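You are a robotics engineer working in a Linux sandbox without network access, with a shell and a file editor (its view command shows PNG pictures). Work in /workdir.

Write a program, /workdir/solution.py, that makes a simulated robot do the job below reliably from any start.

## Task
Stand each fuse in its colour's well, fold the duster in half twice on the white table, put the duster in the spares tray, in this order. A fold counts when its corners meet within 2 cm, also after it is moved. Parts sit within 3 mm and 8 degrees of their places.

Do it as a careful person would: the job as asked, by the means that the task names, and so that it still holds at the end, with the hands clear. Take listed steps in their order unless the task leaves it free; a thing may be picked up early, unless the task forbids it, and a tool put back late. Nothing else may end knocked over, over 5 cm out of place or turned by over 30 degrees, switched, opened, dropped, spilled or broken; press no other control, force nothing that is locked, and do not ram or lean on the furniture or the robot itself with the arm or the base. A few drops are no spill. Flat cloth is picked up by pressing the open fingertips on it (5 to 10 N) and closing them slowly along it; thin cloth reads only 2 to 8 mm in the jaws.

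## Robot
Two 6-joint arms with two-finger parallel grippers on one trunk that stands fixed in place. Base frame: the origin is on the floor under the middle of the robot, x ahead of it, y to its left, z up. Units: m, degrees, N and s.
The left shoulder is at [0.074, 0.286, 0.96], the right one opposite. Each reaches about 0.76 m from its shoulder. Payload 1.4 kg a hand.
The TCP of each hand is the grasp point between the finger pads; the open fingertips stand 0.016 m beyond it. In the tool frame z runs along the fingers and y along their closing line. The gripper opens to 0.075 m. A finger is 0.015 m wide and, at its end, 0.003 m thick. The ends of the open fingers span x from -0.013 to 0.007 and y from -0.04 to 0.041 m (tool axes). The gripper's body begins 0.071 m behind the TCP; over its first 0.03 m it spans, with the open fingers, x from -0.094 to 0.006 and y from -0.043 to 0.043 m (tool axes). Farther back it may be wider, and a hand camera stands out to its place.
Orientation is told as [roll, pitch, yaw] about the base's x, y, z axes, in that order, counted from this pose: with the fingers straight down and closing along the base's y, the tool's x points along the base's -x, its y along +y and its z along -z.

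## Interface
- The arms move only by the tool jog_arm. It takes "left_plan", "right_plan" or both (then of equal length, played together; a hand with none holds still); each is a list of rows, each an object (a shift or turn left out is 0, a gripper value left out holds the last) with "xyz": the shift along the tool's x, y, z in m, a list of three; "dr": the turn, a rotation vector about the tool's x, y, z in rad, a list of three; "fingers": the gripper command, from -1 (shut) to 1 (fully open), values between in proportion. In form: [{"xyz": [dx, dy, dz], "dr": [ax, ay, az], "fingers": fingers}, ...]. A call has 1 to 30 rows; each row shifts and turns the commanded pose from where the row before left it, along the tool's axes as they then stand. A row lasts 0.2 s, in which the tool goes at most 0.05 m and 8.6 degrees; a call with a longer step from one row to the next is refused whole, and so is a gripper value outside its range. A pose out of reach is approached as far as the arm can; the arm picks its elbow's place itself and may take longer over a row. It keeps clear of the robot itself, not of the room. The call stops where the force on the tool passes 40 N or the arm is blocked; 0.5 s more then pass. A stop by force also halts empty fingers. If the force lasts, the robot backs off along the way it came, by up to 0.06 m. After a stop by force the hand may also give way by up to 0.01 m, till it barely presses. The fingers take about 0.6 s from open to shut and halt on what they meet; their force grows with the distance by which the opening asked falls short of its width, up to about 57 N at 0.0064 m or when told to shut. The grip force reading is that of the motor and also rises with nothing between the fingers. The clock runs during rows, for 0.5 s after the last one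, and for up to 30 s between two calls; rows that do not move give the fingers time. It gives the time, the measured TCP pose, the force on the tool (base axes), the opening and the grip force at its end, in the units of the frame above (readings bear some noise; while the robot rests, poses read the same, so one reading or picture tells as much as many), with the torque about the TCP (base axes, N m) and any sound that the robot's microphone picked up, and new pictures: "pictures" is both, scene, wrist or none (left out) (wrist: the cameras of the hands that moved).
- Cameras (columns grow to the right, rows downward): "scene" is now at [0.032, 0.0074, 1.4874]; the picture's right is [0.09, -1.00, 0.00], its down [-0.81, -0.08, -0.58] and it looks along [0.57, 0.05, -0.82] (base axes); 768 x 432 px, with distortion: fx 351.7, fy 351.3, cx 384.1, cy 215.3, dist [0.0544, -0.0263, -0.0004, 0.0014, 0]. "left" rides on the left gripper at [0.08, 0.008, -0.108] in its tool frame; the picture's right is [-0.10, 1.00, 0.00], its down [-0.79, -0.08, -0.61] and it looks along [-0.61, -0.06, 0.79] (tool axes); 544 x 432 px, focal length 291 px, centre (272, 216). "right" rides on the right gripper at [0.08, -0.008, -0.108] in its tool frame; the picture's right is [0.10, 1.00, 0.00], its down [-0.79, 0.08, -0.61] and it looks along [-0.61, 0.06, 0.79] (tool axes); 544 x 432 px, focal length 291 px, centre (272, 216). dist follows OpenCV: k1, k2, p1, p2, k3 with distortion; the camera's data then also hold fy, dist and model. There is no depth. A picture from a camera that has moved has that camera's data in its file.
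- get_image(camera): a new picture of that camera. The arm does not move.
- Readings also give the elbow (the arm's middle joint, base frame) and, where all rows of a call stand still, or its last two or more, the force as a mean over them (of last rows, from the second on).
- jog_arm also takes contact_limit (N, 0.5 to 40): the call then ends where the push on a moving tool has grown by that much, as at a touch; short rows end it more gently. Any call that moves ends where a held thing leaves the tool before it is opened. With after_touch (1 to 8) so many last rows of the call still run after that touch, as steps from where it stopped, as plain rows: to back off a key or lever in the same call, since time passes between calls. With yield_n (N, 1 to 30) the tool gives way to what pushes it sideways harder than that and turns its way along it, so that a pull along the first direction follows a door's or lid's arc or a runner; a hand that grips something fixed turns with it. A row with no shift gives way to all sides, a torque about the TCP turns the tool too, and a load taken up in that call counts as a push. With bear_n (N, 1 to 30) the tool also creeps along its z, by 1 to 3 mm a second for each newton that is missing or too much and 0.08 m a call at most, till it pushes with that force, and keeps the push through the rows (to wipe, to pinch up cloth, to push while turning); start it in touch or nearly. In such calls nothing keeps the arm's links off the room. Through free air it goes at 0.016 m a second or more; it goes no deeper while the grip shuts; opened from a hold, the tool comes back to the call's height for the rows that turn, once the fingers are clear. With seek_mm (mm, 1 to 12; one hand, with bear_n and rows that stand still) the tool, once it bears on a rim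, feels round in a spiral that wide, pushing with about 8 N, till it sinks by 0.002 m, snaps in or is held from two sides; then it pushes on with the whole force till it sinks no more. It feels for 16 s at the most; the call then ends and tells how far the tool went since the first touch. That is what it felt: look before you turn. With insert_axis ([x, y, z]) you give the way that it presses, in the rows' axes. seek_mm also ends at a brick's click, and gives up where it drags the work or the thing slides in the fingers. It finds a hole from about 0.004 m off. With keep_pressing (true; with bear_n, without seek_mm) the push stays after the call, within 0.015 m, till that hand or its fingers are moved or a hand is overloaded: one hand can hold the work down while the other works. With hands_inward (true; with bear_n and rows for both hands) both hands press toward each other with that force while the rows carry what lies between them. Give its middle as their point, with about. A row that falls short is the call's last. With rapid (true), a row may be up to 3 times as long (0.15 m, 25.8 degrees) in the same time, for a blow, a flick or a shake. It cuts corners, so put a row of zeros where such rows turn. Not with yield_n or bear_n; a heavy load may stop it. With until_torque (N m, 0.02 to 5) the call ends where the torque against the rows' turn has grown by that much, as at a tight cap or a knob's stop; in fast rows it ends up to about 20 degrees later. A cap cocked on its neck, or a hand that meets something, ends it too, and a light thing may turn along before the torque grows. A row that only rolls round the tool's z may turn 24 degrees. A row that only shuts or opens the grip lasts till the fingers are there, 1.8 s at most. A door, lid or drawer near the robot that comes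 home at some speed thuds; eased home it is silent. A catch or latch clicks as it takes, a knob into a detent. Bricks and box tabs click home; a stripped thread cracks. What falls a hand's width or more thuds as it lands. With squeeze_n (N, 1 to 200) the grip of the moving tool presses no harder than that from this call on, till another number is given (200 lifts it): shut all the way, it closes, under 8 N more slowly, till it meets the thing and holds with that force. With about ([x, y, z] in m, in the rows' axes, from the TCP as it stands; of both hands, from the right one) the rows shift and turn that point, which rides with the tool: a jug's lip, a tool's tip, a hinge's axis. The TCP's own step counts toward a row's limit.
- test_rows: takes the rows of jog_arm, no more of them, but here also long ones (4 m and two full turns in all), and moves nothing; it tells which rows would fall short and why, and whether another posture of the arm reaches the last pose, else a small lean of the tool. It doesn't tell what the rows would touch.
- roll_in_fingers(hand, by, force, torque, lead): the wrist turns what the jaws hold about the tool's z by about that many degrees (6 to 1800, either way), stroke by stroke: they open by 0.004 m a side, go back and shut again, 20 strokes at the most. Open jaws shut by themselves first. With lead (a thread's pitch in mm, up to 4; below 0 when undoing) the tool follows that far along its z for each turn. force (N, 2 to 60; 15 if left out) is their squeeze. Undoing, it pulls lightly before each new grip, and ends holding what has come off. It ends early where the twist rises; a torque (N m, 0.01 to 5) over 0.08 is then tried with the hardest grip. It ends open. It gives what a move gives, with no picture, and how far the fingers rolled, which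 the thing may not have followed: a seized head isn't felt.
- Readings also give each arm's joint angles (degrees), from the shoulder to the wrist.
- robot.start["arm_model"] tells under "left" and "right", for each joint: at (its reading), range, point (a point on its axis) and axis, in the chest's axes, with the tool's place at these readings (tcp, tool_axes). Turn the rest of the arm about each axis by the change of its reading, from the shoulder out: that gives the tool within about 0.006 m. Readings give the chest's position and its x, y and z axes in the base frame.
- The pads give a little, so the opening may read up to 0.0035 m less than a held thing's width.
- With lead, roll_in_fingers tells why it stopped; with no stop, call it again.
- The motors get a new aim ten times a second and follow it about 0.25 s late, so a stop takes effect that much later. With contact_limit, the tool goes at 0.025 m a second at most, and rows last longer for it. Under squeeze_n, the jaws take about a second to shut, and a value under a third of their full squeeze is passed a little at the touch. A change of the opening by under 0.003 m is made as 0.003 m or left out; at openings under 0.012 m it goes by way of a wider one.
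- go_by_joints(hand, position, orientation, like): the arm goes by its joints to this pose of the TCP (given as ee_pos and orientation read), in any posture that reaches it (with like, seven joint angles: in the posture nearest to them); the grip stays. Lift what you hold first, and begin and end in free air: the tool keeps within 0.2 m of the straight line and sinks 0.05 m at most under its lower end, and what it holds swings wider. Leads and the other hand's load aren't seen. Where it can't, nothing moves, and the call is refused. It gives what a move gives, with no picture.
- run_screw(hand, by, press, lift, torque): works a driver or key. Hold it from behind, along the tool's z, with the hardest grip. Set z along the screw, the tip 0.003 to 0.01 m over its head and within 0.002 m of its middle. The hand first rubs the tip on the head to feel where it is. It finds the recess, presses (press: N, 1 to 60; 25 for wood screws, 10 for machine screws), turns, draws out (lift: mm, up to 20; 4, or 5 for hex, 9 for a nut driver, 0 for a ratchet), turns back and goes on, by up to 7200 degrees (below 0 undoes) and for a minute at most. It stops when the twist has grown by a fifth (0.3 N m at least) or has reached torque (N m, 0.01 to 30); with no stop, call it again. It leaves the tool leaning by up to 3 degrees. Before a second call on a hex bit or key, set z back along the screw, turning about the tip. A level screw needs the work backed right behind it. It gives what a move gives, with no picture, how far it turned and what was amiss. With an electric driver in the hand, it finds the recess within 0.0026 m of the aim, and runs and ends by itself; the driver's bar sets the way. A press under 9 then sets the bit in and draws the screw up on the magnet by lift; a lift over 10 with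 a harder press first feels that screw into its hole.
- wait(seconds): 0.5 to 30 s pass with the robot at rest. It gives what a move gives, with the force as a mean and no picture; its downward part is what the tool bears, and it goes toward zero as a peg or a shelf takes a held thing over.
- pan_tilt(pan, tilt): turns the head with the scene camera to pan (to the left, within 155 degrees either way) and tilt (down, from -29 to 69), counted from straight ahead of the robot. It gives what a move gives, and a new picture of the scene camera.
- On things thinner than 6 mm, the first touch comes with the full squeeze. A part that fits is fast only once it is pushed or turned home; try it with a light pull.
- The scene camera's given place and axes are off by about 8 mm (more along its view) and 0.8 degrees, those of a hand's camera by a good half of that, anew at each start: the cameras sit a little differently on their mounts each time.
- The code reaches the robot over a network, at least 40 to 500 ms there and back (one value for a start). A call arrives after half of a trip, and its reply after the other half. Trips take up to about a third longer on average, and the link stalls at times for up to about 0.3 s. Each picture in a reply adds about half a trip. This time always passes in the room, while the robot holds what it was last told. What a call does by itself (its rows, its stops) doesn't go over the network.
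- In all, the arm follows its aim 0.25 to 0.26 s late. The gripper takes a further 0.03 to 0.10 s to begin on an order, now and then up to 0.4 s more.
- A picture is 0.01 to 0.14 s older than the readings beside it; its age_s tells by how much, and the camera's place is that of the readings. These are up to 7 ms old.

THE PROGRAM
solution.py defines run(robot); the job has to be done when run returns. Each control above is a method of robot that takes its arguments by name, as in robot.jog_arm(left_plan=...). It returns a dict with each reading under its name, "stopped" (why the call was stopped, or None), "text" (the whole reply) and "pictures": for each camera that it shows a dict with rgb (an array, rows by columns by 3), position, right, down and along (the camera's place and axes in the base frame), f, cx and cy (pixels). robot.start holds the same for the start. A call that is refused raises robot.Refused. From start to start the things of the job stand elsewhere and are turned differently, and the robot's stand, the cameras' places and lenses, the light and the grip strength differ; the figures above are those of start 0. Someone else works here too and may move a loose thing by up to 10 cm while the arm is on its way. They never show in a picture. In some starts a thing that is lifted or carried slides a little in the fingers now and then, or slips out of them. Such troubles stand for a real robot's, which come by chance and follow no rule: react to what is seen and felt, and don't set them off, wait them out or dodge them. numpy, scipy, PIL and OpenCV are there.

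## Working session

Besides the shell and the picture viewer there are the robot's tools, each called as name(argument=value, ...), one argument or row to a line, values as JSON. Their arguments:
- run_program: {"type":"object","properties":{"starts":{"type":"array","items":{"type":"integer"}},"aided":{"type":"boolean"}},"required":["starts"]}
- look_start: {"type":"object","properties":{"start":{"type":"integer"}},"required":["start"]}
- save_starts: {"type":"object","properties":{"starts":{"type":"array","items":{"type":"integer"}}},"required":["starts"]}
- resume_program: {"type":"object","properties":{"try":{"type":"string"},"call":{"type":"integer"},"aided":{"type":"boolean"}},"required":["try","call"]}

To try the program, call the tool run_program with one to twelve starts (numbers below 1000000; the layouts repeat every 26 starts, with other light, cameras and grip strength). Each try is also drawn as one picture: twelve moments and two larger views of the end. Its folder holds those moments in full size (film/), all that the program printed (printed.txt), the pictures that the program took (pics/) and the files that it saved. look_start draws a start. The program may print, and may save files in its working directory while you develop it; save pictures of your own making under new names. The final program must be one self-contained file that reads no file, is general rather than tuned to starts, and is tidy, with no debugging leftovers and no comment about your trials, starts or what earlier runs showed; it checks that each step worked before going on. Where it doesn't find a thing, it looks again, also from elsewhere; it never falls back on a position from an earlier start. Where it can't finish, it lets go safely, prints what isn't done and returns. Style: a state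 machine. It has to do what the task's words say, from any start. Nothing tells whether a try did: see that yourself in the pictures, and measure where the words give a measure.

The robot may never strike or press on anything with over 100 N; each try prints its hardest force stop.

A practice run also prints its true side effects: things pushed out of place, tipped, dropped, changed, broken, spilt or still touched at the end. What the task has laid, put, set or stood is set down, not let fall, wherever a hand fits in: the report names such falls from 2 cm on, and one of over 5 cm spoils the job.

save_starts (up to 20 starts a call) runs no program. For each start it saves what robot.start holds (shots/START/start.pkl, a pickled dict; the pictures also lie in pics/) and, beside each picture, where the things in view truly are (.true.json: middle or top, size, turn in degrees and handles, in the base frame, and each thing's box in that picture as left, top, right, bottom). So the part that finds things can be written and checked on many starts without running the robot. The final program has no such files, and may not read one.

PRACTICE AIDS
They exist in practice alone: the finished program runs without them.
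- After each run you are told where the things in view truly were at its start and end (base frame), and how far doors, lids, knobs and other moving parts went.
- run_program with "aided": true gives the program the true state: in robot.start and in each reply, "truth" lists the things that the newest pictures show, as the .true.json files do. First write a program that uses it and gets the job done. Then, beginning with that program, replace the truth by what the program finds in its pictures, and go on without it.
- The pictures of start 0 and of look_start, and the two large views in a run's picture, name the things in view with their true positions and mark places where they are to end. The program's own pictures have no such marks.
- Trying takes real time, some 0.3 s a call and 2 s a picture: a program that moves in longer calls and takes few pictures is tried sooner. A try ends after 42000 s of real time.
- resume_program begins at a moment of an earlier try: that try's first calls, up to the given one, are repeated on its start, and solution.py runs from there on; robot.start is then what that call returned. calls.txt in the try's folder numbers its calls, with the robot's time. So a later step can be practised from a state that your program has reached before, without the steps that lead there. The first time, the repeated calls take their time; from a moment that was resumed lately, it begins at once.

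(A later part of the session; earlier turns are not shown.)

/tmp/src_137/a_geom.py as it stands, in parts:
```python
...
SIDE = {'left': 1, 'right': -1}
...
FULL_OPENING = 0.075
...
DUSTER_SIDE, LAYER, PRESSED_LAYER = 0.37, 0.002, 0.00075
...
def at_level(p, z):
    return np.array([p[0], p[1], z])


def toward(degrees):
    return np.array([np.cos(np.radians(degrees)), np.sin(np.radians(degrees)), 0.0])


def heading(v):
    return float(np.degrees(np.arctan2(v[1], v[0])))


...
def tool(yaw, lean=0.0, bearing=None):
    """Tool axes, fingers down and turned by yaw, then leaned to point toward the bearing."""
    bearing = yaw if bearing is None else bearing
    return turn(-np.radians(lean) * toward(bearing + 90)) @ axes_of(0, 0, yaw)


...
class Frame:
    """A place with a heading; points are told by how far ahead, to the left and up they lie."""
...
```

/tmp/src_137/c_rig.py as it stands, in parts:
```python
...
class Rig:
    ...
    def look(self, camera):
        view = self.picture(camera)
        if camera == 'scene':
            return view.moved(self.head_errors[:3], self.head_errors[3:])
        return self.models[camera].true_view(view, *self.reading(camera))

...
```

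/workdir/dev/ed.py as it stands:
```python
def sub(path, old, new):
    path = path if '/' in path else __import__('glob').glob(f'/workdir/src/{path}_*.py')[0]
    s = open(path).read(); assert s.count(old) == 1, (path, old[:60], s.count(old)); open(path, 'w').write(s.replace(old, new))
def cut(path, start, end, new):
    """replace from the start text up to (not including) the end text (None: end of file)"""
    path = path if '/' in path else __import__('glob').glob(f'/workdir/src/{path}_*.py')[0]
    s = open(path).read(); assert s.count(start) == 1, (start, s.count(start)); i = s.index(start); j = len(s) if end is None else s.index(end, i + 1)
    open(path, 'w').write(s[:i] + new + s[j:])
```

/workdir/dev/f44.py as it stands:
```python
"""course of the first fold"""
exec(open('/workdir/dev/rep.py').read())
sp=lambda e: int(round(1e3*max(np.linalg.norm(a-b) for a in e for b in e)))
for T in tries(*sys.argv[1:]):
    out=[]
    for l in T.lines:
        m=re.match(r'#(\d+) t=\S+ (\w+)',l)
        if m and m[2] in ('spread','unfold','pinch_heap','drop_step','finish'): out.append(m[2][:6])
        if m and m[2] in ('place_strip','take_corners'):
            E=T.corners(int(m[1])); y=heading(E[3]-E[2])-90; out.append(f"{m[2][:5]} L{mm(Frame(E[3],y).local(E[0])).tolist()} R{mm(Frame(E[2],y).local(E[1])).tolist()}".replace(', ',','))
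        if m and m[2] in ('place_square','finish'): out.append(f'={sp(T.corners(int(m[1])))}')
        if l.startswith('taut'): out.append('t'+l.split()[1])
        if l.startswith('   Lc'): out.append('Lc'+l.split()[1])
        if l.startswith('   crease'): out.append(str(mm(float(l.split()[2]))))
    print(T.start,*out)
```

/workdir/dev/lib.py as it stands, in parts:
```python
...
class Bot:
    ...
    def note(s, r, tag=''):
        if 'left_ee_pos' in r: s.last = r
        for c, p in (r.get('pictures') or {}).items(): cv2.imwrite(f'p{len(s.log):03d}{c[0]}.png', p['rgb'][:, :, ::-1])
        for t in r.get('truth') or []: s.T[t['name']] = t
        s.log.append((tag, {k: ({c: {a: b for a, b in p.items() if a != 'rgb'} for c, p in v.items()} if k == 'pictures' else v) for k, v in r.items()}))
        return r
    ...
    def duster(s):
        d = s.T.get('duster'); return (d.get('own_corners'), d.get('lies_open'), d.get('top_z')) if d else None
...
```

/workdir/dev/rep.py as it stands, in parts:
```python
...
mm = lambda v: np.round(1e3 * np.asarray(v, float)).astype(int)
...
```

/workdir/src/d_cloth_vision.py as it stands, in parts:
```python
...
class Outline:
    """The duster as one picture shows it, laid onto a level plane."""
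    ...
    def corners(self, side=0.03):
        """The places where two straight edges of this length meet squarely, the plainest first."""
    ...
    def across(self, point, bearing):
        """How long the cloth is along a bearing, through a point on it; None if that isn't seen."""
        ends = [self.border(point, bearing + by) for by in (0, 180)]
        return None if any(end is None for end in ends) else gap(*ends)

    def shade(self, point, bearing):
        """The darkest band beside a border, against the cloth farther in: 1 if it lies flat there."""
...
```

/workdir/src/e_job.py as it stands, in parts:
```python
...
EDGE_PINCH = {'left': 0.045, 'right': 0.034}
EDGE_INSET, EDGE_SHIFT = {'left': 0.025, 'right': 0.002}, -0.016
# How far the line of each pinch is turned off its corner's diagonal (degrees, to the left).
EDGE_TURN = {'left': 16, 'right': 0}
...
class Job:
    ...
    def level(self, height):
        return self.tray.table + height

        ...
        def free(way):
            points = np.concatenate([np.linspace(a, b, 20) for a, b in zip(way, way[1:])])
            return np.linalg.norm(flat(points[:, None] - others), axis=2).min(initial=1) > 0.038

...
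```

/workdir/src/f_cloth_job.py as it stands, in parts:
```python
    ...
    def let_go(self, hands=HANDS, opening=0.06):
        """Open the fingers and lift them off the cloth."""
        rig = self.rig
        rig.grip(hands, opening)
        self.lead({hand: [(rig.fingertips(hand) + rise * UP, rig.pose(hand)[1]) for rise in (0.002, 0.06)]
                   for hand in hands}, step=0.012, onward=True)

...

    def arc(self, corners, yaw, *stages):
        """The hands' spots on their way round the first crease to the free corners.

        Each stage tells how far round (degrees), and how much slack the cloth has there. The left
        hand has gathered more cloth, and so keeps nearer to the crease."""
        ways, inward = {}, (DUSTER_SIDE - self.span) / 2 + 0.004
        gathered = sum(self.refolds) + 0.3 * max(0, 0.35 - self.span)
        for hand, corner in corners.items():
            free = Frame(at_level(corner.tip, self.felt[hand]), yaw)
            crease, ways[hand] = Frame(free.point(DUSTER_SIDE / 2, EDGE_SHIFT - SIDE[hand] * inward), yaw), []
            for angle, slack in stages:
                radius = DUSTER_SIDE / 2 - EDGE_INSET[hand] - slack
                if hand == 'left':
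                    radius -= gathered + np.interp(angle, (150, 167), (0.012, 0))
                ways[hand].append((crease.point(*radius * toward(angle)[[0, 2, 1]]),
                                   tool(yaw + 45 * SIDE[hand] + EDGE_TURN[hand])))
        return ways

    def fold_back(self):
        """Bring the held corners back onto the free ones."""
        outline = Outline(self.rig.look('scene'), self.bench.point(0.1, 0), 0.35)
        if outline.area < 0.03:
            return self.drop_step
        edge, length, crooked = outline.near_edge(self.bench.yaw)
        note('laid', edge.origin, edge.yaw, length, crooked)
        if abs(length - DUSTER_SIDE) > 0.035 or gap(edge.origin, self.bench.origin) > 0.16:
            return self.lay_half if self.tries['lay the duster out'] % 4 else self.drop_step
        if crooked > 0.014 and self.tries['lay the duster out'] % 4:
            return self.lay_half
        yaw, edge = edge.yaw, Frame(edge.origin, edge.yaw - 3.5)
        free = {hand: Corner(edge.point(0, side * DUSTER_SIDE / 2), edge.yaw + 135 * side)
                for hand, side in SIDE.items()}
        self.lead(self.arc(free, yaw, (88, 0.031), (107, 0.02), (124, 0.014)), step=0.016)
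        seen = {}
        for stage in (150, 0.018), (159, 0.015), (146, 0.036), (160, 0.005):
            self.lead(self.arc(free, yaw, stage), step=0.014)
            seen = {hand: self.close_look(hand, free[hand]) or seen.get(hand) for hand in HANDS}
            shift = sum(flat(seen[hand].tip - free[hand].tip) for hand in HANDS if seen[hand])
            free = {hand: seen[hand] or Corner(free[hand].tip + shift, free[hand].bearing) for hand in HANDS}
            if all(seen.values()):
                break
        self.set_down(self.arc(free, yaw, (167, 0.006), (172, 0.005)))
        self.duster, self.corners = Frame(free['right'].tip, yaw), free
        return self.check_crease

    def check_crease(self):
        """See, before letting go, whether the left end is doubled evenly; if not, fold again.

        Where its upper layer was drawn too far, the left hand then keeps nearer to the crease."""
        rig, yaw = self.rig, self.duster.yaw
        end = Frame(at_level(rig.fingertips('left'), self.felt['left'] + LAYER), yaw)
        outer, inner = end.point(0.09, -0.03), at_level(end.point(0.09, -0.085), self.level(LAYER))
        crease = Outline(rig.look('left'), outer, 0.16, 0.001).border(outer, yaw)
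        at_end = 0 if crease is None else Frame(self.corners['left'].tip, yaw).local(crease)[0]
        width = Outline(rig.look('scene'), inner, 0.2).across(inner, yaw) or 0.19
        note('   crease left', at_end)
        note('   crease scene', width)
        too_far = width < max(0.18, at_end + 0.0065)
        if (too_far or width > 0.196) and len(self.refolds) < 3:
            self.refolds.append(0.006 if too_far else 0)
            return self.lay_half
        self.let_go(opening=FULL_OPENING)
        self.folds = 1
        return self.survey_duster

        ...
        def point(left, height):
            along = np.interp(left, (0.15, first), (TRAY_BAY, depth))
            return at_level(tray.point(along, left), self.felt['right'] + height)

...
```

```bash
cd /workdir && PYTHONPATH=dev python - <<'E'
from ed import sub
import re
s=open('src/f_cloth_job.py').read()
a=s.index("    def check_crease(self):"); b=s.index("        self.let_go(opening=FULL_OPENING)\n        self.folds = 1")
s=s[:a]+'''    def check_crease(self):
        """See, before letting go, whether the crease lies flat along the middle; if not, fold again.

        A crease that was drawn too far stands up first at its left end; one that was not drawn far
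        enough, at its right. The left hand then keeps nearer to it, or farther from it."""
        strip = Frame(at_level(self.duster.origin, self.level(LAYER)), self.duster.yaw)
        outline = Outline(self.rig.look('scene'), strip.point(0.1, 0.2), 0.25, 0.001)
        width = outline.across(strip.point(0.1, 0.28), strip.yaw) or DUSTER_SIDE / 2
        left, right = (outline.shade(strip.point(0.12, along), strip.yaw) for along in (0.31, 0.14))
        note('   crease scene', width, round(100 * left), round(100 * right))
        if (width < 0.18 or min(left, right) < 0.935) and len(self.refolds) < 5:
            self.refolds.append(0.009 if width < 0.18 else 0.005 if left < right - 0.04 else -0.006)
            return self.lay_half
'''+s[b:]
open('src/f_cloth_job.py','w').write(s)
sub('f',"""        self.duster, self.corners = Frame(free['right'].tip, yaw), free
""","""        self.duster = Frame(free['right'].tip, heading(free['left'].tip - free['right'].tip) - 90)
""")
sub('f',"sum(self.refolds) + 0.3 * max(0, 0.35 - self.span)","sum(self.refolds) + np.clip(0.6 * (0.349 - self.span), -0.006, 0.004)")
sub('e',"'right': 0.002}","'right': 0.007}")
s=open('dev/f44.py').read().replace("out.append(str(mm(float(l.split()[2]))))","out.append('/'.join([str(mm(float(l.split()[2])))]+l.split()[3:]))")
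open('dev/f44.py','w').write(s)
E
python dev/build.py extra=w1 stop=place_strip && V=0 python dev/mock.py 3 c | tail -2
```

```text
2149 lines
Not done: stand the fuses in their wells; fold the duster twice; put the duster in the tray
time 5.51145339012146
```

run_program(
  starts=[1638,1646,1650,1652,1602,1603,1608,1609,1598,1372,1458,1592],
  aided=true,
)

```text
start 1638: the program ran to its end; ended at 265 s after 121 calls; force stops 0; side effects: none; picture: runs/139_start1638/film.png
truly, at the start (base frame, m): green spare fuse middle [0.397, -0.263, 0.769], turned -96.0 degrees; red spare fuse middle [0.496, -0.064, 0.769], turned -45.0 degrees; blue spare fuse middle [0.402, -0.377, 0.769], turned -85.0 degrees; yellow spare fuse middle [0.382, -0.162, 0.769], turned -106.0 degrees; white spare fuse middle [0.405, -0.336, 0.769], turned -78.0 degrees; duster middle [0.502, 0.25, 0.762], its own corners [[0.434, 0.33, 0.741], [0.428, 0.2, 0.768], [0.493, 0.147, 0.741], [0.597, 0.379, 0.741]], 29% lying open; white table top [0.581, 0.05, 0.74], turned -77.0 degrees; spares tray top [0.642, -0.243, 0.744], turned -77.0 degrees; spares tray middle [0.612, -0.25, 0.755], turned -77.0 degrees
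truly, at the end (base frame, m): green spare fuse middle [0.397, -0.263, 0.769], turned -96.0 degrees; red spare fuse middle [0.496, -0.064, 0.769], turned -45.0 degrees; blue spare fuse middle [0.402, -0.377, 0.769], turned -85.0 degrees; yellow spare fuse middle [0.382, -0.162, 0.769], turned -106.0 degrees; white spare fuse middle [0.405, -0.336, 0.769], turned -78.0 degrees; duster middle [0.429, 0.161, 0.742], its own corners [[0.402, 0.345, 0.747], [0.306, 0.004, 0.749], [0.304, -0.007, 0.741], [0.374, 0.349, 0.741]], 51% lying open; white table top [0.581, 0.05, 0.74], turned -77.0 degrees; spares tray top [0.642, -0.243, 0.744], turned -77.0 degrees; spares tray middle [0.612, -0.25, 0.755], turned -77.0 degrees
Not done: stand the fuses in their wells; fold the duster twice; put the duster in the tray

start 1646: the program ran to its end; ended at 300 s after 147 calls; force stops 0; side effects: none; picture: runs/139_start1646/film.png
truly, at the start (base frame, m): green spare fuse middle [0.317, -0.218, 0.769], turned -60.0 degrees; red spare fuse middle [0.285, -0.092, 0.769], turned -85.0 degrees; blue spare fuse middle [0.364, -0.336, 0.769], turned -61.0 degrees; yellow spare fuse middle [0.292, -0.139, 0.769], turned -83.0 degrees; white spare fuse middle [0.337, -0.283, 0.769], turned -91.0 degrees; duster middle [0.402, 0.316, 0.762], its own corners [[0.329, 0.391, 0.741], [0.331, 0.261, 0.768], [0.4, 0.212, 0.741], [0.488, 0.45, 0.741]], 29% lying open; white table top [0.493, 0.121, 0.74], turned -74.0 degrees; spares tray top [0.575, -0.167, 0.744], turned -74.0 degrees; spares tray middle [0.545, -0.176, 0.755], turned -74.0 degrees
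truly, at the end (base frame, m): green spare fuse middle [0.317, -0.218, 0.769], turned -60.0 degrees; red spare fuse middle [0.285, -0.092, 0.769], turned -85.0 degrees; blue spare fuse middle [0.364, -0.336, 0.769], turned -61.0 degrees; yellow spare fuse middle [0.292, -0.139, 0.769], turned -83.0 degrees; white spare fuse middle [0.337, -0.283, 0.769], turned -91.0 degrees; duster middle [0.378, 0.171, 0.742], its own corners [[0.278, 0.35, 0.741], [0.295, -0.02, 0.75], [0.285, -0.011, 0.741], [0.3, 0.359, 0.741]], 52% lying open; white table top [0.493, 0.121, 0.74], turned -74.0 degrees; spares tray top [0.575, -0.167, 0.744], turned -74.0 degrees; spares tray middle [0.545, -0.176, 0.755], turned -74.0 degrees
Not done: stand the fuses in their wells; fold the duster twice; put the duster in the tray

start 1650: the program ran to its end; ended at 270 s after 143 calls; force stops 0; side effects: none; picture: runs/139_start1650/film.png
truly, at the start (base frame, m): green spare fuse middle [0.278, -0.248, 0.769], turned -93.0 degrees; red spare fuse middle [0.289, -0.133, 0.769], turned -97.0 degrees; blue spare fuse middle [0.327, -0.425, 0.769], turned -71.0 degrees; yellow spare fuse middle [0.294, -0.201, 0.769], turned -89.0 degrees; white spare fuse middle [0.289, -0.311, 0.769], turned -88.0 degrees; duster middle [0.431, 0.251, 0.762], its own corners [[0.367, 0.334, 0.741], [0.355, 0.205, 0.768], [0.417, 0.148, 0.741], [0.533, 0.374, 0.741]], 29% lying open; white table top [0.499, 0.047, 0.74], turned -80.0 degrees; spares tray top [0.545, -0.249, 0.744], turned -80.0 degrees; spares tray middle [0.514, -0.254, 0.755], turned -80.0 degrees
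truly, at the end (base frame, m): green spare fuse middle [0.278, -0.248, 0.769], turned -93.0 degrees; red spare fuse middle [0.289, -0.133, 0.769], turned -97.0 degrees; blue spare fuse middle [0.327, -0.425, 0.769], turned -71.0 degrees; yellow spare fuse middle [0.294, -0.201, 0.769], turned -89.0 degrees; white spare fuse middle [0.289, -0.311, 0.769], turned -88.0 degrees; duster middle [0.393, 0.163, 0.742], its own corners [[0.325, 0.354, 0.744], [0.288, -0.014, 0.749], [0.274, -0.008, 0.741], [0.333, 0.357, 0.741]], 52% lying open; white table top [0.499, 0.047, 0.74], turned -80.0 degrees; spares tray top [0.545, -0.249, 0.744], turned -80.0 degrees; spares tray middle [0.514, -0.254, 0.755], turned -80.0 degrees
Not done: stand the fuses in their wells; fold the duster twice; put the duster in the tray

start 1652: the program ran to its end; ended at 303 s after 160 calls; force stops 0; side effects: none; picture: runs/139_start1652/film.png
truly, at the start (base frame, m): green spare fuse middle [0.334, -0.312, 0.769], turned -83.0 degrees; red spare fuse middle [0.346, -0.11, 0.769], turned -68.0 degrees; blue spare fuse middle [0.347, -0.473, 0.769], turned -62.0 degrees; yellow spare fuse middle [0.302, -0.183, 0.769], turned -58.0 degrees; white spare fuse middle [0.328, -0.248, 0.769], turned -64.0 degrees; duster middle [0.449, 0.201, 0.762], its own corners [[0.383, 0.283, 0.741], [0.373, 0.154, 0.768], [0.437, 0.098, 0.741], [0.548, 0.327, 0.741]], 29% lying open; white table top [0.521, -0.001, 0.74], turned -79.0 degrees; spares tray top [0.574, -0.296, 0.744], turned -79.0 degrees; spares tray middle [0.543, -0.302, 0.755], turned -79.0 degrees
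truly, at the end (base frame, m): green spare fuse middle [0.334, -0.312, 0.769], turned -83.0 degrees; red spare fuse middle [0.346, -0.11, 0.769], turned -68.0 degrees; blue spare fuse middle [0.347, -0.473, 0.769], turned -62.0 degrees; yellow spare fuse middle [0.302, -0.183, 0.769], turned -58.0 degrees; white spare fuse middle [0.328, -0.248, 0.769], turned -64.0 degrees; duster middle [0.404, 0.145, 0.742], its own corners [[0.342, 0.339, 0.75], [0.291, -0.024, 0.752], [0.278, -0.018, 0.741], [0.355, 0.344, 0.741]], 52% lying open; white table top [0.521, -0.001, 0.74], turned -79.0 degrees; spares tray top [0.574, -0.296, 0.744], turned -79.0 degrees; spares tray middle [0.543, -0.302, 0.755], turned -79.0 degrees
Not done: stand the fuses in their wells; fold the duster twice; put the duster in the tray

start 1602: the program ran to its end; ended at 153 s after 79 calls; force stops 0; side effects: none; picture: runs/139_start1602/film.png
truly, at the start (base frame, m): green spare fuse middle [0.306, -0.284, 0.769], turned -70.0 degrees; red spare fuse middle [0.279, -0.124, 0.769], turned -102.0 degrees; blue spare fuse middle [0.499, -0.452, 0.769], turned -71.0 degrees; yellow spare fuse middle [0.332, -0.216, 0.769], turned -81.0 degrees; white spare fuse middle [0.342, -0.345, 0.769], turned -86.0 degrees; duster middle [0.42, 0.24, 0.762], its own corners [[0.349, 0.317, 0.741], [0.347, 0.187, 0.768], [0.414, 0.136, 0.741], [0.51, 0.371, 0.741]], 29% lying open; white table top [0.505, 0.043, 0.74], turned -75.0 degrees; spares tray top [0.576, -0.249, 0.744], turned -75.0 degrees; spares tray middle [0.546, -0.257, 0.755], turned -75.0 degrees
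truly, at the end (base frame, m): green spare fuse middle [0.306, -0.284, 0.769], turned -70.0 degrees; red spare fuse middle [0.279, -0.124, 0.769], turned -102.0 degrees; blue spare fuse middle [0.499, -0.452, 0.769], turned -71.0 degrees; yellow spare fuse middle [0.332, -0.216, 0.769], turned -81.0 degrees; white spare fuse middle [0.342, -0.345, 0.769], turned -86.0 degrees; duster middle [0.409, 0.163, 0.742], its own corners [[0.338, 0.355, 0.75], [0.308, -0.013, 0.752], [0.296, -0.012, 0.741], [0.339, 0.353, 0.741]], 52% lying open; white table top [0.505, 0.043, 0.74], turned -75.0 degrees; spares tray top [0.576, -0.249, 0.744], turned -75.0 degrees; spares tray middle [0.546, -0.257, 0.755], turned -75.0 degrees
Not done: stand the fuses in their wells; fold the duster twice; put the duster in the tray

start 1603: the program ran to its end; ended at 275 s after 151 calls; force stops 0; side effects: none; picture: runs/139_start1603/film.png
truly, at the start (base frame, m): green spare fuse middle [0.344, -0.306, 0.769], turned -85.0 degrees; red spare fuse middle [0.368, -0.11, 0.769], turned -98.0 degrees; blue spare fuse middle [0.382, -0.433, 0.769], turned -71.0 degrees; yellow spare fuse middle [0.324, -0.259, 0.769], turned -60.0 degrees; white spare fuse middle [0.365, -0.375, 0.769], turned -80.0 degrees; duster middle [0.441, 0.207, 0.762], its own corners [[0.371, 0.285, 0.741], [0.369, 0.155, 0.768], [0.436, 0.104, 0.741], [0.532, 0.338, 0.741]], 29% lying open; white table top [0.526, 0.01, 0.74], turned -76.0 degrees; spares tray top [0.597, -0.282, 0.744], turned -76.0 degrees; spares tray middle [0.567, -0.29, 0.755], turned -76.0 degrees
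truly, at the end (base frame, m): green spare fuse middle [0.344, -0.306, 0.769], turned -85.0 degrees; red spare fuse middle [0.368, -0.11, 0.769], turned -98.0 degrees; blue spare fuse middle [0.382, -0.433, 0.769], turned -71.0 degrees; yellow spare fuse middle [0.324, -0.259, 0.769], turned -60.0 degrees; white spare fuse middle [0.365, -0.375, 0.769], turned -80.0 degrees; duster middle [0.431, 0.172, 0.743], its own corners [[0.399, 0.347, 0.772], [0.306, 0.021, 0.751], [0.304, 0.006, 0.741], [0.379, 0.363, 0.741]], 49% lying open; white table top [0.526, 0.01, 0.74], turned -76.0 degrees; spares tray top [0.597, -0.282, 0.744], turned -76.0 degrees; spares tray middle [0.567, -0.29, 0.755], turned -76.0 degrees
Not done: stand the fuses in their wells; fold the duster twice; put the duster in the tray

start 1608: the program ran to its end; ended at 162 s after 83 calls; force stops 0; side effects: none; picture: runs/139_start1608/film.png
truly, at the start (base frame, m): green spare fuse middle [0.356, -0.258, 0.769], turned -73.0 degrees; red spare fuse middle [0.36, -0.096, 0.769], turned -88.0 degrees; blue spare fuse middle [0.412, -0.395, 0.769], turned -78.0 degrees; yellow spare fuse middle [0.344, -0.151, 0.769], turned -85.0 degrees; white spare fuse middle [0.382, -0.335, 0.769], turned -79.0 degrees; duster middle [0.438, 0.271, 0.762], its own corners [[0.364, 0.345, 0.741], [0.368, 0.215, 0.768], [0.437, 0.167, 0.741], [0.523, 0.406, 0.741]], 29% lying open; white table top [0.531, 0.077, 0.74], turned -73.0 degrees; spares tray top [0.614, -0.211, 0.744], turned -73.0 degrees; spares tray middle [0.584, -0.22, 0.755], turned -73.0 degrees
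truly, at the end (base frame, m): green spare fuse middle [0.356, -0.258, 0.769], turned -73.0 degrees; red spare fuse middle [0.36, -0.096, 0.769], turned -88.0 degrees; blue spare fuse middle [0.412, -0.395, 0.769], turned -78.0 degrees; yellow spare fuse middle [0.344, -0.151, 0.769], turned -85.0 degrees; white spare fuse middle [0.382, -0.335, 0.769], turned -79.0 degrees; duster middle [0.447, 0.157, 0.742], its own corners [[0.388, 0.347, 0.747], [0.334, -0.01, 0.752], [0.328, -0.015, 0.741], [0.386, 0.349, 0.741]], 51% lying open; white table top [0.531, 0.077, 0.74], turned -73.0 degrees; spares tray top [0.614, -0.211, 0.744], turned -73.0 degrees; spares tray middle [0.584, -0.22, 0.755], turned -73.0 degrees
Not done: stand the fuses in their wells; fold the duster twice; put the duster in the tray

start 1609: the program ran to its end; ended at 192 s after 80 calls; force stops 0; side effects: none; picture: runs/139_start1609/film.png
truly, at the start (base frame, m): green spare fuse middle [0.413, -0.256, 0.769], turned -87.0 degrees; red spare fuse middle [0.463, -0.034, 0.769], turned -60.0 degrees; blue spare fuse middle [0.441, -0.379, 0.769], turned -74.0 degrees; yellow spare fuse middle [0.423, -0.125, 0.769], turned -63.0 degrees; white spare fuse middle [0.44, -0.297, 0.769], turned -100.0 degrees; duster middle [0.571, 0.246, 0.762], its own corners [[0.508, 0.33, 0.741], [0.493, 0.201, 0.768], [0.555, 0.144, 0.741], [0.674, 0.368, 0.741]], 29% lying open; white table top [0.636, 0.041, 0.74], turned -81.0 degrees; spares tray top [0.677, -0.256, 0.744], turned -81.0 degrees; spares tray middle [0.647, -0.26, 0.755], turned -81.0 degrees
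truly, at the end (base frame, m): green spare fuse middle [0.413, -0.256, 0.769], turned -87.0 degrees; red spare fuse middle [0.463, -0.034, 0.769], turned -60.0 degrees; blue spare fuse middle [0.441, -0.379, 0.769], turned -74.0 degrees; yellow spare fuse middle [0.423, -0.125, 0.769], turned -63.0 degrees; white spare fuse middle [0.44, -0.297, 0.769], turned -100.0 degrees; duster middle [0.478, 0.167, 0.742], its own corners [[0.417, 0.347, 0.744], [0.383, -0.012, 0.754], [0.378, -0.015, 0.741], [0.397, 0.349, 0.741]], 52% lying open; white table top [0.636, 0.041, 0.74], turned -81.0 degrees; spares tray top [0.677, -0.256, 0.744], turned -81.0 degrees; spares tray middle [0.647, -0.26, 0.755], turned -81.0 degrees
Not done: stand the fuses in their wells; fold the duster twice; put the duster in the tray

start 1598: the program ran to its end; ended at 175 s after 96 calls; force stops 0; side effects: none; picture: runs/139_start1598/film.png
truly, at the start (base frame, m): green spare fuse middle [0.278, -0.248, 0.769], turned -93.0 degrees; red spare fuse middle [0.289, -0.133, 0.769], turned -97.0 degrees; blue spare fuse middle [0.327, -0.425, 0.769], turned -71.0 degrees; yellow spare fuse middle [0.294, -0.201, 0.769], turned -89.0 degrees; white spare fuse middle [0.289, -0.311, 0.769], turned -88.0 degrees; duster middle [0.431, 0.251, 0.762], its own corners [[0.367, 0.334, 0.741], [0.355, 0.205, 0.768], [0.417, 0.148, 0.741], [0.533, 0.374, 0.741]], 29% lying open; white table top [0.499, 0.047, 0.74], turned -80.0 degrees; spares tray top [0.545, -0.249, 0.744], turned -80.0 degrees; spares tray middle [0.514, -0.254, 0.755], turned -80.0 degrees
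truly, at the end (base frame, m): green spare fuse middle [0.278, -0.248, 0.769], turned -93.0 degrees; red spare fuse middle [0.289, -0.133, 0.769], turned -97.0 degrees; blue spare fuse middle [0.327, -0.425, 0.769], turned -71.0 degrees; yellow spare fuse middle [0.294, -0.201, 0.769], turned -89.0 degrees; white spare fuse middle [0.289, -0.311, 0.769], turned -88.0 degrees; duster middle [0.403, 0.176, 0.742], its own corners [[0.35, 0.365, 0.763], [0.291, 0.004, 0.751], [0.28, 0.007, 0.741], [0.346, 0.366, 0.756]], 51% lying open; white table top [0.499, 0.047, 0.74], turned -80.0 degrees; spares tray top [0.545, -0.249, 0.744], turned -80.0 degrees; spares tray middle [0.514, -0.254, 0.755], turned -80.0 degrees
Not done: stand the fuses in their wells; fold the duster twice; put the duster in the tray

start 1372: the program ran to its end; ended at 177 s after 79 calls; force stops 0; side effects: none; picture: runs/139_start1372/film.png
truly, at the start (base frame, m): green spare fuse middle [0.308, -0.295, 0.769], turned -72.0 degrees; red spare fuse middle [0.418, -0.094, 0.769], turned -107.0 degrees; blue spare fuse middle [0.345, -0.399, 0.769], turned -73.0 degrees; yellow spare fuse middle [0.317, -0.187, 0.769], turned -72.0 degrees; white spare fuse middle [0.325, -0.34, 0.769], turned -91.0 degrees; duster middle [0.437, 0.219, 0.762], its own corners [[0.37, 0.3, 0.741], [0.363, 0.17, 0.768], [0.428, 0.116, 0.741], [0.533, 0.347, 0.741]], 29% lying open; white table top [0.515, 0.019, 0.74], turned -78.0 degrees; spares tray top [0.575, -0.275, 0.744], turned -78.0 degrees; spares tray middle [0.545, -0.281, 0.755], turned -78.0 degrees
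truly, at the end (base frame, m): green spare fuse middle [0.308, -0.295, 0.769], turned -72.0 degrees; red spare fuse middle [0.418, -0.094, 0.769], turned -107.0 degrees; blue spare fuse middle [0.345, -0.399, 0.769], turned -73.0 degrees; yellow spare fuse middle [0.317, -0.187, 0.769], turned -72.0 degrees; white spare fuse middle [0.325, -0.34, 0.769], turned -91.0 degrees; duster middle [0.422, 0.197, 0.742], its own corners [[0.357, 0.391, 0.744], [0.312, 0.024, 0.75], [0.306, 0.024, 0.741], [0.359, 0.384, 0.741]], 52% lying open; white table top [0.515, 0.019, 0.74], turned -78.0 degrees; spares tray top [0.575, -0.275, 0.744], turned -78.0 degrees; spares tray middle [0.545, -0.281, 0.755], turned -78.0 degrees
Not done: stand the fuses in their wells; fold the duster twice; put the duster in the tray

start 1458: the program ran to its end; ended at 151 s after 83 calls; force stops 0; side effects: none; picture: runs/139_start1458/film.png
truly, at the start (base frame, m): green spare fuse middle [0.388, -0.235, 0.769], turned -63.0 degrees; red spare fuse middle [0.471, -0.045, 0.769], turned -35.0 degrees; blue spare fuse middle [0.535, -0.426, 0.769], turned -95.0 degrees; yellow spare fuse middle [0.379, -0.176, 0.769], turned -88.0 degrees; white spare fuse middle [0.423, -0.347, 0.769], turned -59.0 degrees; duster middle [0.492, 0.272, 0.762], its own corners [[0.421, 0.349, 0.741], [0.42, 0.219, 0.768], [0.487, 0.169, 0.741], [0.581, 0.404, 0.741]], 29% lying open; white table top [0.579, 0.076, 0.74], turned -75.0 degrees; spares tray top [0.653, -0.215, 0.744], turned -75.0 degrees; spares tray middle [0.623, -0.223, 0.755], turned -75.0 degrees
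truly, at the end (base frame, m): green spare fuse middle [0.388, -0.235, 0.769], turned -63.0 degrees; red spare fuse middle [0.471, -0.045, 0.769], turned -35.0 degrees; blue spare fuse middle [0.535, -0.426, 0.769], turned -95.0 degrees; yellow spare fuse middle [0.379, -0.176, 0.769], turned -88.0 degrees; white spare fuse middle [0.423, -0.347, 0.769], turned -59.0 degrees; duster middle [0.45, 0.161, 0.742], its own corners [[0.388, 0.341, 0.744], [0.359, -0.02, 0.753], [0.351, -0.024, 0.741], [0.372, 0.343, 0.75]], 51% lying open; white table top [0.579, 0.076, 0.74], turned -75.0 degrees; spares tray top [0.653, -0.215, 0.744], turned -75.0 degrees; spares tray middle [0.623, -0.223, 0.755], turned -75.0 degrees
Not done: stand the fuses in their wells; fold the duster twice; put the duster in the tray

start 1592: the program ran to its end; ended at 215 s after 118 calls; force stops 0; side effects: none; picture: runs/139_start1592/film.png
truly, at the start (base frame, m): green spare fuse middle [0.244, -0.33, 0.769], turned -75.0 degrees; red spare fuse middle [0.279, -0.18, 0.769], turned -113.0 degrees; blue spare fuse middle [0.249, -0.452, 0.769], turned -67.0 degrees; yellow spare fuse middle [0.251, -0.22, 0.769], turned -80.0 degrees; white spare fuse middle [0.25, -0.405, 0.769], turned -85.0 degrees; duster middle [0.451, 0.155, 0.762], its own corners [[0.396, 0.244, 0.741], [0.37, 0.117, 0.768], [0.426, 0.054, 0.741], [0.565, 0.267, 0.741]], 29% lying open; white table top [0.497, -0.055, 0.74], turned -86.0 degrees; spares tray top [0.511, -0.355, 0.744], turned -86.0 degrees; spares tray middle [0.48, -0.357, 0.755], turned -86.0 degrees
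truly, at the end (base frame, m): green spare fuse middle [0.244, -0.33, 0.769], turned -75.0 degrees; red spare fuse middle [0.279, -0.18, 0.769], turned -113.0 degrees; blue spare fuse middle [0.249, -0.452, 0.769], turned -67.0 degrees; yellow spare fuse middle [0.251, -0.22, 0.769], turned -80.0 degrees; white spare fuse middle [0.25, -0.405, 0.769], turned -85.0 degrees; duster middle [0.399, 0.153, 0.742], its own corners [[0.35, 0.347, 0.761], [0.28, -0.013, 0.75], [0.273, -0.014, 0.741], [0.347, 0.352, 0.741]], 52% lying open; white table top [0.497, -0.055, 0.74], turned -86.0 degrees; spares tray top [0.511, -0.355, 0.744], turned -86.0 degrees; spares tray middle [0.48, -0.357, 0.755], turned -86.0 degrees
Not done: stand the fuses in their wells; fold the duster twice; put the duster in the tray
```

```bash
cd /workdir && R=$(ls runs | tail -1 | cut -c1-3) && echo $R && python dev/f44.py $R
```

```text
139
1372 pinch_ spread t351 186/101/101 place L[-3,7] R[6,1]
1458 pinch_ spread t345 188/101/101 place L[16,-1] R[8,4]
1592 pinch_ spread t353 180/79/93 t356 186/86/99 t358 186/96/95 place L[4,-4] R[7,2]
1598 pinch_ spread t345 185/98/90 t348 185/100/94 place L[4,0] R[11,-1]
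1602 pinch_ spread t348 189/100/95 place L[-1,2] R[12,0]
1603 pinch_ spread t341 169/87/89 t341 172/84/88 t343 188/93/96 t339 170/85/85 t342 179/85/90 t338 185/92/93 place L[23,-12] R[-1,15]
1608 pinch_ spread t345 188/100/101 place L[2,-2] R[5,6]
1609 pinch_ spread t348 182/100/102 place L[20,-1] R[5,3]
1638 pinch_ spread t343 169/87/91 t344 178/87/94 t345 184/89/96 t346 183/103/102 place L[28,1] R[0,11]
1646 pinch_ spread t356 189/87/92 t356 189/94/88 t356 184/80/93 t356 188/94/85 t355 190/87/90 t356 182/79/97 place L[-22,-10] R[10,-9]
1650 pinch_ spread t355 189/94/90 t355 188/89/91 t355 186/84/94 t356 188/86/92 t353 190/87/93 t355 189/93/90 place L[-7,-4] R[15,-4]
1652 pinch_ spread t354 185/91/95 t353 177/79/97 t354 186/89/96 t355 188/90/95 t352 186/99/90 t354 187/90/98 place L[-12,-8] R[14,-3]
```

```bash
cd /workdir && PYTHONPATH=dev python - <<'E'
from ed import sub
sub('f',"""        ways, inward = {}, (DUSTER_SIDE - self.span) / 2 + 0.004
        gathered = sum(self.refolds) + np.clip(0.6 * (0.349 - self.span), -0.006, 0.004)
""","""        ways, inward = {}, (DUSTER_SIDE - self.span) / 2 + 0.004
        gathered, shift = np.sum([(0.3 * max(0, 0.35 - self.span), -0.5 * inward), *self.refolds], 0)
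""")
sub('f',"EDGE_SHIFT - SIDE[hand] * inward","shift - SIDE[hand] * inward")
sub('f',"""and len(self.refolds) < 5:
            self.refolds.append(0.009 if width < 0.18 else 0.005 if left < right - 0.04 else -0.006)
""","""and len(self.refolds) < 3:
            self.refolds.append((0.006 if width < 0.18 else 0.003 if left < right - 0.04 else -0.002, 0.006))
""")
sub('e',"EDGE_INSET, EDGE_SHIFT = {'left': 0.025, 'right': 0.007}, -0.016","EDGE_INSET = {'left': 0.025, 'right': 0.007}")
s=open('dev/f44.py').read().replace("('place_strip','take_corners')","('place_strip','raise_end','take_corners')")
open('dev/f44.py','w').write(s)
E
python dev/build.py extra=w1 stop=raise_end && V=0 python dev/mock.py 3 c | tail -2
```

```text
2149 lines
Not done: stand the fuses in their wells; fold the duster twice; put the duster in the tray
time 5.5490357875823975
```

run_program(
  starts=[1638,1646,1650,1652,1603,1609,1598,1592],
  aided=true,
)

```text
start 1638: the program ran to its end; ended at 263 s after 119 calls; force stops 0; side effects: none; picture: runs/140_start1638/film.png
truly, at the start (base frame, m): green spare fuse middle [0.397, -0.263, 0.769], turned -96.0 degrees; red spare fuse middle [0.496, -0.064, 0.769], turned -45.0 degrees; blue spare fuse middle [0.402, -0.377, 0.769], turned -85.0 degrees; yellow spare fuse middle [0.382, -0.162, 0.769], turned -106.0 degrees; white spare fuse middle [0.405, -0.336, 0.769], turned -78.0 degrees; duster middle [0.502, 0.25, 0.762], its own corners [[0.434, 0.33, 0.741], [0.428, 0.2, 0.768], [0.493, 0.147, 0.741], [0.597, 0.379, 0.741]], 29% lying open; white table top [0.581, 0.05, 0.74], turned -77.0 degrees; spares tray top [0.642, -0.243, 0.744], turned -77.0 degrees; spares tray middle [0.612, -0.25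, 0.755], turned -77.0 degrees
truly, at the end (base frame, m): blue spare fuse middle [0.402, -0.377, 0.769], turned -85.0 degrees; white spare fuse middle [0.405, -0.336, 0.769], turned -78.0 degrees; duster middle [0.436, 0.276, 0.742], its own corners [[0.307, 0.429, 0.748], [0.402, 0.079, 0.752], [0.402, 0.072, 0.741], [0.307, 0.432, 0.741]], 51% lying open; white table top [0.581, 0.05, 0.74], turned -77.0 degrees; spares tray top [0.642, -0.243, 0.744], turned -77.0 degrees; spares tray middle [0.612, -0.25, 0.755], turned -77.0 degrees
Not done: stand the fuses in their wells; fold the duster twice; put the duster in the tray

start 1646: the program ran to its end; ended at 261 s after 125 calls; force stops 0; side effects: none; picture: runs/140_start1646/film.png
truly, at the start (base frame, m): green spare fuse middle [0.317, -0.218, 0.769], turned -60.0 degrees; red spare fuse middle [0.285, -0.092, 0.769], turned -85.0 degrees; blue spare fuse middle [0.364, -0.336, 0.769], turned -61.0 degrees; yellow spare fuse middle [0.292, -0.139, 0.769], turned -83.0 degrees; white spare fuse middle [0.337, -0.283, 0.769], turned -91.0 degrees; duster middle [0.402, 0.316, 0.762], its own corners [[0.329, 0.391, 0.741], [0.331, 0.261, 0.768], [0.4, 0.212, 0.741], [0.488, 0.45, 0.741]], 29% lying open; white table top [0.493, 0.121, 0.74], turned -74.0 degrees; spares tray top [0.575, -0.167, 0.744], turned -74.0 degrees; spares tray middle [0.545, -0.176, 0.755], turned -74.0 degrees
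truly, at the end (base frame, m): red spare fuse middle [0.285, -0.092, 0.769], turned -85.0 degrees; blue spare fuse middle [0.364, -0.336, 0.769], turned -61.0 degrees; yellow spare fuse middle [0.292, -0.139, 0.769], turned -83.0 degrees; duster middle [0.418, 0.324, 0.742], its own corners [[0.281, 0.484, 0.745], [0.387, 0.127, 0.75], [0.393, 0.117, 0.741], [0.28, 0.471, 0.741]], 51% lying open; white table top [0.493, 0.121, 0.74], turned -74.0 degrees; spares tray middle [0.545, -0.176, 0.755], turned -74.0 degrees
Not done: stand the fuses in their wells; fold the duster twice; put the duster in the tray

start 1650: the program ran to its end; ended at 198 s after 103 calls; force stops 0; side effects: none; picture: runs/140_start1650/film.png
truly, at the start (base frame, m): green spare fuse middle [0.278, -0.248, 0.769], turned -93.0 degrees; red spare fuse middle [0.289, -0.133, 0.769], turned -97.0 degrees; blue spare fuse middle [0.327, -0.425, 0.769], turned -71.0 degrees; yellow spare fuse middle [0.294, -0.201, 0.769], turned -89.0 degrees; white spare fuse middle [0.289, -0.311, 0.769], turned -88.0 degrees; duster middle [0.431, 0.251, 0.762], its own corners [[0.367, 0.334, 0.741], [0.355, 0.205, 0.768], [0.417, 0.148, 0.741], [0.533, 0.374, 0.741]], 29% lying open; white table top [0.499, 0.047, 0.74], turned -80.0 degrees; spares tray top [0.545, -0.249, 0.744], turned -80.0 degrees; spares tray middle [0.514, -0.254, 0.755], turned -80.0 degrees
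truly, at the end (base frame, m): red spare fuse middle [0.289, -0.133, 0.769], turned -97.0 degrees; blue spare fuse middle [0.327, -0.425, 0.769], turned -71.0 degrees; white spare fuse middle [0.289, -0.311, 0.769], turned -88.0 degrees; duster middle [0.432, 0.286, 0.742], its own corners [[0.305, 0.447, 0.747], [0.397, 0.087, 0.748], [0.401, 0.08, 0.741], [0.304, 0.436, 0.741]], 50% lying open; white table top [0.499, 0.047, 0.74], turned -80.0 degrees; spares tray middle [0.514, -0.254, 0.755], turned -80.0 degrees
Not done: stand the fuses in their wells; fold the duster twice; put the duster in the tray

start 1652: the program ran to its end; ended at 204 s after 101 calls; force stops 0; side effects: none; picture: runs/140_start1652/film.png
truly, at the start (base frame, m): green spare fuse middle [0.334, -0.312, 0.769], turned -83.0 degrees; red spare fuse middle [0.346, -0.11, 0.769], turned -68.0 degrees; blue spare fuse middle [0.347, -0.473, 0.769], turned -62.0 degrees; yellow spare fuse middle [0.302, -0.183, 0.769], turned -58.0 degrees; white spare fuse middle [0.328, -0.248, 0.769], turned -64.0 degrees; duster middle [0.449, 0.201, 0.762], its own corners [[0.383, 0.283, 0.741], [0.373, 0.154, 0.768], [0.437, 0.098, 0.741], [0.548, 0.327, 0.741]], 29% lying open; white table top [0.521, -0.001, 0.74], turned -79.0 degrees; spares tray top [0.574, -0.296, 0.744], turned -79.0 degrees; spares tray middle [0.543, -0.302, 0.755], turned -79.0 degrees
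truly, at the end (base frame, m): green spare fuse middle [0.334, -0.312, 0.769], turned -83.0 degrees; red spare fuse middle [0.346, -0.11, 0.769], turned -68.0 degrees; blue spare fuse middle [0.347, -0.473, 0.769], turned -62.0 degrees; yellow spare fuse middle [0.302, -0.183, 0.769], turned -58.0 degrees; duster middle [0.436, 0.276, 0.742], its own corners [[0.31, 0.438, 0.747], [0.401, 0.078, 0.751], [0.4, 0.071, 0.741], [0.31, 0.431, 0.741]], 51% lying open; white table top [0.521, -0.001, 0.74], turned -79.0 degrees; spares tray top [0.574, -0.296, 0.744], turned -79.0 degrees; spares tray middle [0.543, -0.302, 0.755], turned -79.0 degrees
Not done: stand the fuses in their wells; fold the duster twice; put the duster in the tray

start 1603: the program ran to its end; ended at 233 s after 137 calls; force stops 0; side effects: none; picture: runs/140_start1603/film.png
truly, at the start (base frame, m): green spare fuse middle [0.344, -0.306, 0.769], turned -85.0 degrees; red spare fuse middle [0.368, -0.11, 0.769], turned -98.0 degrees; blue spare fuse middle [0.382, -0.433, 0.769], turned -71.0 degrees; yellow spare fuse middle [0.324, -0.259, 0.769], turned -60.0 degrees; white spare fuse middle [0.365, -0.375, 0.769], turned -80.0 degrees; duster middle [0.441, 0.207, 0.762], its own corners [[0.371, 0.285, 0.741], [0.369, 0.155, 0.768], [0.436, 0.104, 0.741], [0.532, 0.338, 0.741]], 29% lying open; white table top [0.526, 0.01, 0.74], turned -76.0 degrees; spares tray top [0.597, -0.282, 0.744], turned -76.0 degrees; spares tray middle [0.567, -0.29, 0.755], turned -76.0 degrees
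truly, at the end (base frame, m): green spare fuse middle [0.344, -0.306, 0.769], turned -85.0 degrees; blue spare fuse middle [0.382, -0.433, 0.769], turned -71.0 degrees; white spare fuse middle [0.365, -0.375, 0.769], turned -80.0 degrees; duster middle [0.415, 0.297, 0.741], its own corners [[0.279, 0.454, 0.746], [0.381, 0.101, 0.75], [0.387, 0.089, 0.741], [0.278, 0.448, 0.741]], 52% lying open; spares tray top [0.597, -0.282, 0.744], turned -76.0 degrees; spares tray middle [0.567, -0.29, 0.755], turned -76.0 degrees
Not done: stand the fuses in their wells; fold the duster twice; put the duster in the tray

start 1609: the program ran to its end; ended at 239 s after 104 calls; force stops 0; side effects: none; picture: runs/140_start1609/film.png
truly, at the start (base frame, m): green spare fuse middle [0.413, -0.256, 0.769], turned -87.0 degrees; red spare fuse middle [0.463, -0.034, 0.769], turned -60.0 degrees; blue spare fuse middle [0.441, -0.379, 0.769], turned -74.0 degrees; yellow spare fuse middle [0.423, -0.125, 0.769], turned -63.0 degrees; white spare fuse middle [0.44, -0.297, 0.769], turned -100.0 degrees; duster middle [0.571, 0.246, 0.762], its own corners [[0.508, 0.33, 0.741], [0.493, 0.201, 0.768], [0.555, 0.144, 0.741], [0.674, 0.368, 0.741]], 29% lying open; white table top [0.636, 0.041, 0.74], turned -81.0 degrees; spares tray top [0.677, -0.256, 0.744], turned -81.0 degrees; spares tray middle [0.647, -0.26, 0.755], turned -81.0 degrees
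truly, at the end (base frame, m): green spare fuse middle [0.413, -0.256, 0.769], turned -87.0 degrees; blue spare fuse middle [0.441, -0.379, 0.769], turned -74.0 degrees; white spare fuse middle [0.44, -0.297, 0.769], turned -100.0 degrees; duster middle [0.44, 0.318, 0.742], its own corners [[0.3, 0.47, 0.743], [0.413, 0.121, 0.75], [0.417, 0.112, 0.741], [0.297, 0.459, 0.741]], 51% lying open; spares tray top [0.677, -0.256, 0.744], turned -81.0 degrees
Not done: stand the fuses in their wells; fold the duster twice; put the duster in the tray

start 1598: the program ran to its end; ended at 205 s after 113 calls; force stops 0; side effects: none; picture: runs/140_start1598/film.png
truly, at the start (base frame, m): green spare fuse middle [0.278, -0.248, 0.769], turned -93.0 degrees; red spare fuse middle [0.289, -0.133, 0.769], turned -97.0 degrees; blue spare fuse middle [0.327, -0.425, 0.769], turned -71.0 degrees; yellow spare fuse middle [0.294, -0.201, 0.769], turned -89.0 degrees; white spare fuse middle [0.289, -0.311, 0.769], turned -88.0 degrees; duster middle [0.431, 0.251, 0.762], its own corners [[0.367, 0.334, 0.741], [0.355, 0.205, 0.768], [0.417, 0.148, 0.741], [0.533, 0.374, 0.741]], 29% lying open; white table top [0.499, 0.047, 0.74], turned -80.0 degrees; spares tray top [0.545, -0.249, 0.744], turned -80.0 degrees; spares tray middle [0.514, -0.254, 0.755], turned -80.0 degrees
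truly, at the end (base frame, m): red spare fuse middle [0.289, -0.133, 0.769], turned -97.0 degrees; blue spare fuse middle [0.327, -0.425, 0.769], turned -71.0 degrees; white spare fuse middle [0.289, -0.311, 0.769], turned -88.0 degrees; duster middle [0.424, 0.282, 0.742], its own corners [[0.287, 0.435, 0.746], [0.399, 0.084, 0.75], [0.405, 0.075, 0.741], [0.287, 0.426, 0.741]], 51% lying open; white table top [0.499, 0.047, 0.74], turned -80.0 degrees; spares tray middle [0.514, -0.254, 0.755], turned -80.0 degrees
Not done: stand the fuses in their wells; fold the duster twice; put the duster in the tray

start 1592: the program ran to its end; ended at 197 s after 109 calls; force stops 0; side effects: none; picture: runs/140_start1592/film.png
truly, at the start (base frame, m): green spare fuse middle [0.244, -0.33, 0.769], turned -75.0 degrees; red spare fuse middle [0.279, -0.18, 0.769], turned -113.0 degrees; blue spare fuse middle [0.249, -0.452, 0.769], turned -67.0 degrees; yellow spare fuse middle [0.251, -0.22, 0.769], turned -80.0 degrees; white spare fuse middle [0.25, -0.405, 0.769], turned -85.0 degrees; duster middle [0.451, 0.155, 0.762], its own corners [[0.396, 0.244, 0.741], [0.37, 0.117, 0.768], [0.426, 0.054, 0.741], [0.565, 0.267, 0.741]], 29% lying open; white table top [0.497, -0.055, 0.74], turned -86.0 degrees; spares tray top [0.511, -0.355, 0.744], turned -86.0 degrees; spares tray middle [0.48, -0.357, 0.755], turned -86.0 degrees
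truly, at the end (base frame, m): red spare fuse middle [0.279, -0.18, 0.769], turned -113.0 degrees; blue spare fuse middle [0.249, -0.452, 0.769], turned -67.0 degrees; yellow spare fuse middle [0.251, -0.22, 0.769], turned -80.0 degrees; white spare fuse middle [0.25, -0.405, 0.769], turned -85.0 degrees; duster middle [0.43, 0.278, 0.742], its own corners [[0.302, 0.438, 0.743], [0.394, 0.081, 0.751], [0.393, 0.075, 0.741], [0.305, 0.439, 0.741]], 51% lying open; spares tray top [0.511, -0.355, 0.744], turned -86.0 degrees
Not done: stand the fuses in their wells; fold the duster twice; put the duster in the tray
```

```bash
cd /workdir && R=$(ls runs | tail -1 | cut -c1-3) && echo $R && python dev/f44.py $R
```

```text
140
1592 pinch_ spread t356 185/100/103 place L[-3,1] R[4,5] raise L[-3,0] R[2,6]
1598 pinch_ spread t352 184/101/92 t353 185/100/97 place L[3,8] R[0,7] raise L[3,9] R[-3,10]
1603 pinch_ spread t351 173/84/90 t350 188/89/95 t351 187/100/102 place L[3,8] R[-1,12] raise L[3,5] R[-2,13]
1609 pinch_ spread t344 188/99/101 place L[7,10] R[1,10] raise L[6,9] R[-1,10]
1638 pinch_ spread t346 173/85/89 t347 187/101/102 place L[0,-4] R[3,6] raise L[-1,-3] R[2,7]
1646 pinch_ spread t356 188/100/93 t356 189/96/91 t356 188/99/101 place L[5,12] R[-3,10] raise L[5,12] R[-3,11]
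1650 pinch_ spread t353 184/99/101 place L[4,9] R[-1,7] raise L[4,10] R[-2,8]
1652 pinch_ spread t355 185/98/95 place L[0,9] R[4,3] raise L[2,7] R[3,7]
```

```bash
cd /workdir && cp -r src /tmp/src_140 && PYTHONPATH=dev python - <<'E'
from ed import sub
s=open('src/f_cloth_job.py').read()
a=s.index("    def arc(self"); b=s.index("    def fold_back(self)")
s=s[:a]+'''    def arc(self, corners, yaw, *stages):
        """The hands' spots on their way round the first crease to the free corners.

        Each stage tells how far round (degrees), and how much slack the cloth has there. The left
        hand has gathered more cloth, and so keeps nearer to the crease. Both sway to the left on the
        way, as the crease would else run askew."""
        ways, inward = {}, (DUSTER_SIDE - self.span) / 2 + 0.004
        gathered, sway = np.sum([(0.3 * max(0, 0.35 - self.span), 0.004), *self.refolds], 0)
        for hand, corner in corners.items():
            free, ways[hand] = Frame(at_level(corner.tip, self.felt[hand]), yaw), []
            for angle, slack in stages:
                radius = DUSTER_SIDE / 2 - EDGE_INSET[hand] - slack
                if hand == 'left':
                    radius -= gathered + np.interp(angle, (150, 167), (0.012, 0))
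                ahead, height, _ = radius * toward(angle)
                left = np.interp(angle, (159, 172), (sway, -0.004)) - (0.5 + SIDE[hand]) * inward
                ways[hand].append((free.point(DUSTER_SIDE / 2 + ahead, left, height),
                                   tool(yaw + 45 * SIDE[hand] + EDGE_TURN[hand])))
        return ways

'''+s[b:]
open('src/f_cloth_job.py','w').write(s)
E
python dev/build.py extra=w1 stop=raise_end && V=0 python dev/mock.py 3 c | tail -2
```

```text
2151 lines
Not done: stand the fuses in their wells; fold the duster twice; put the duster in the tray
time 5.8172807693481445
```

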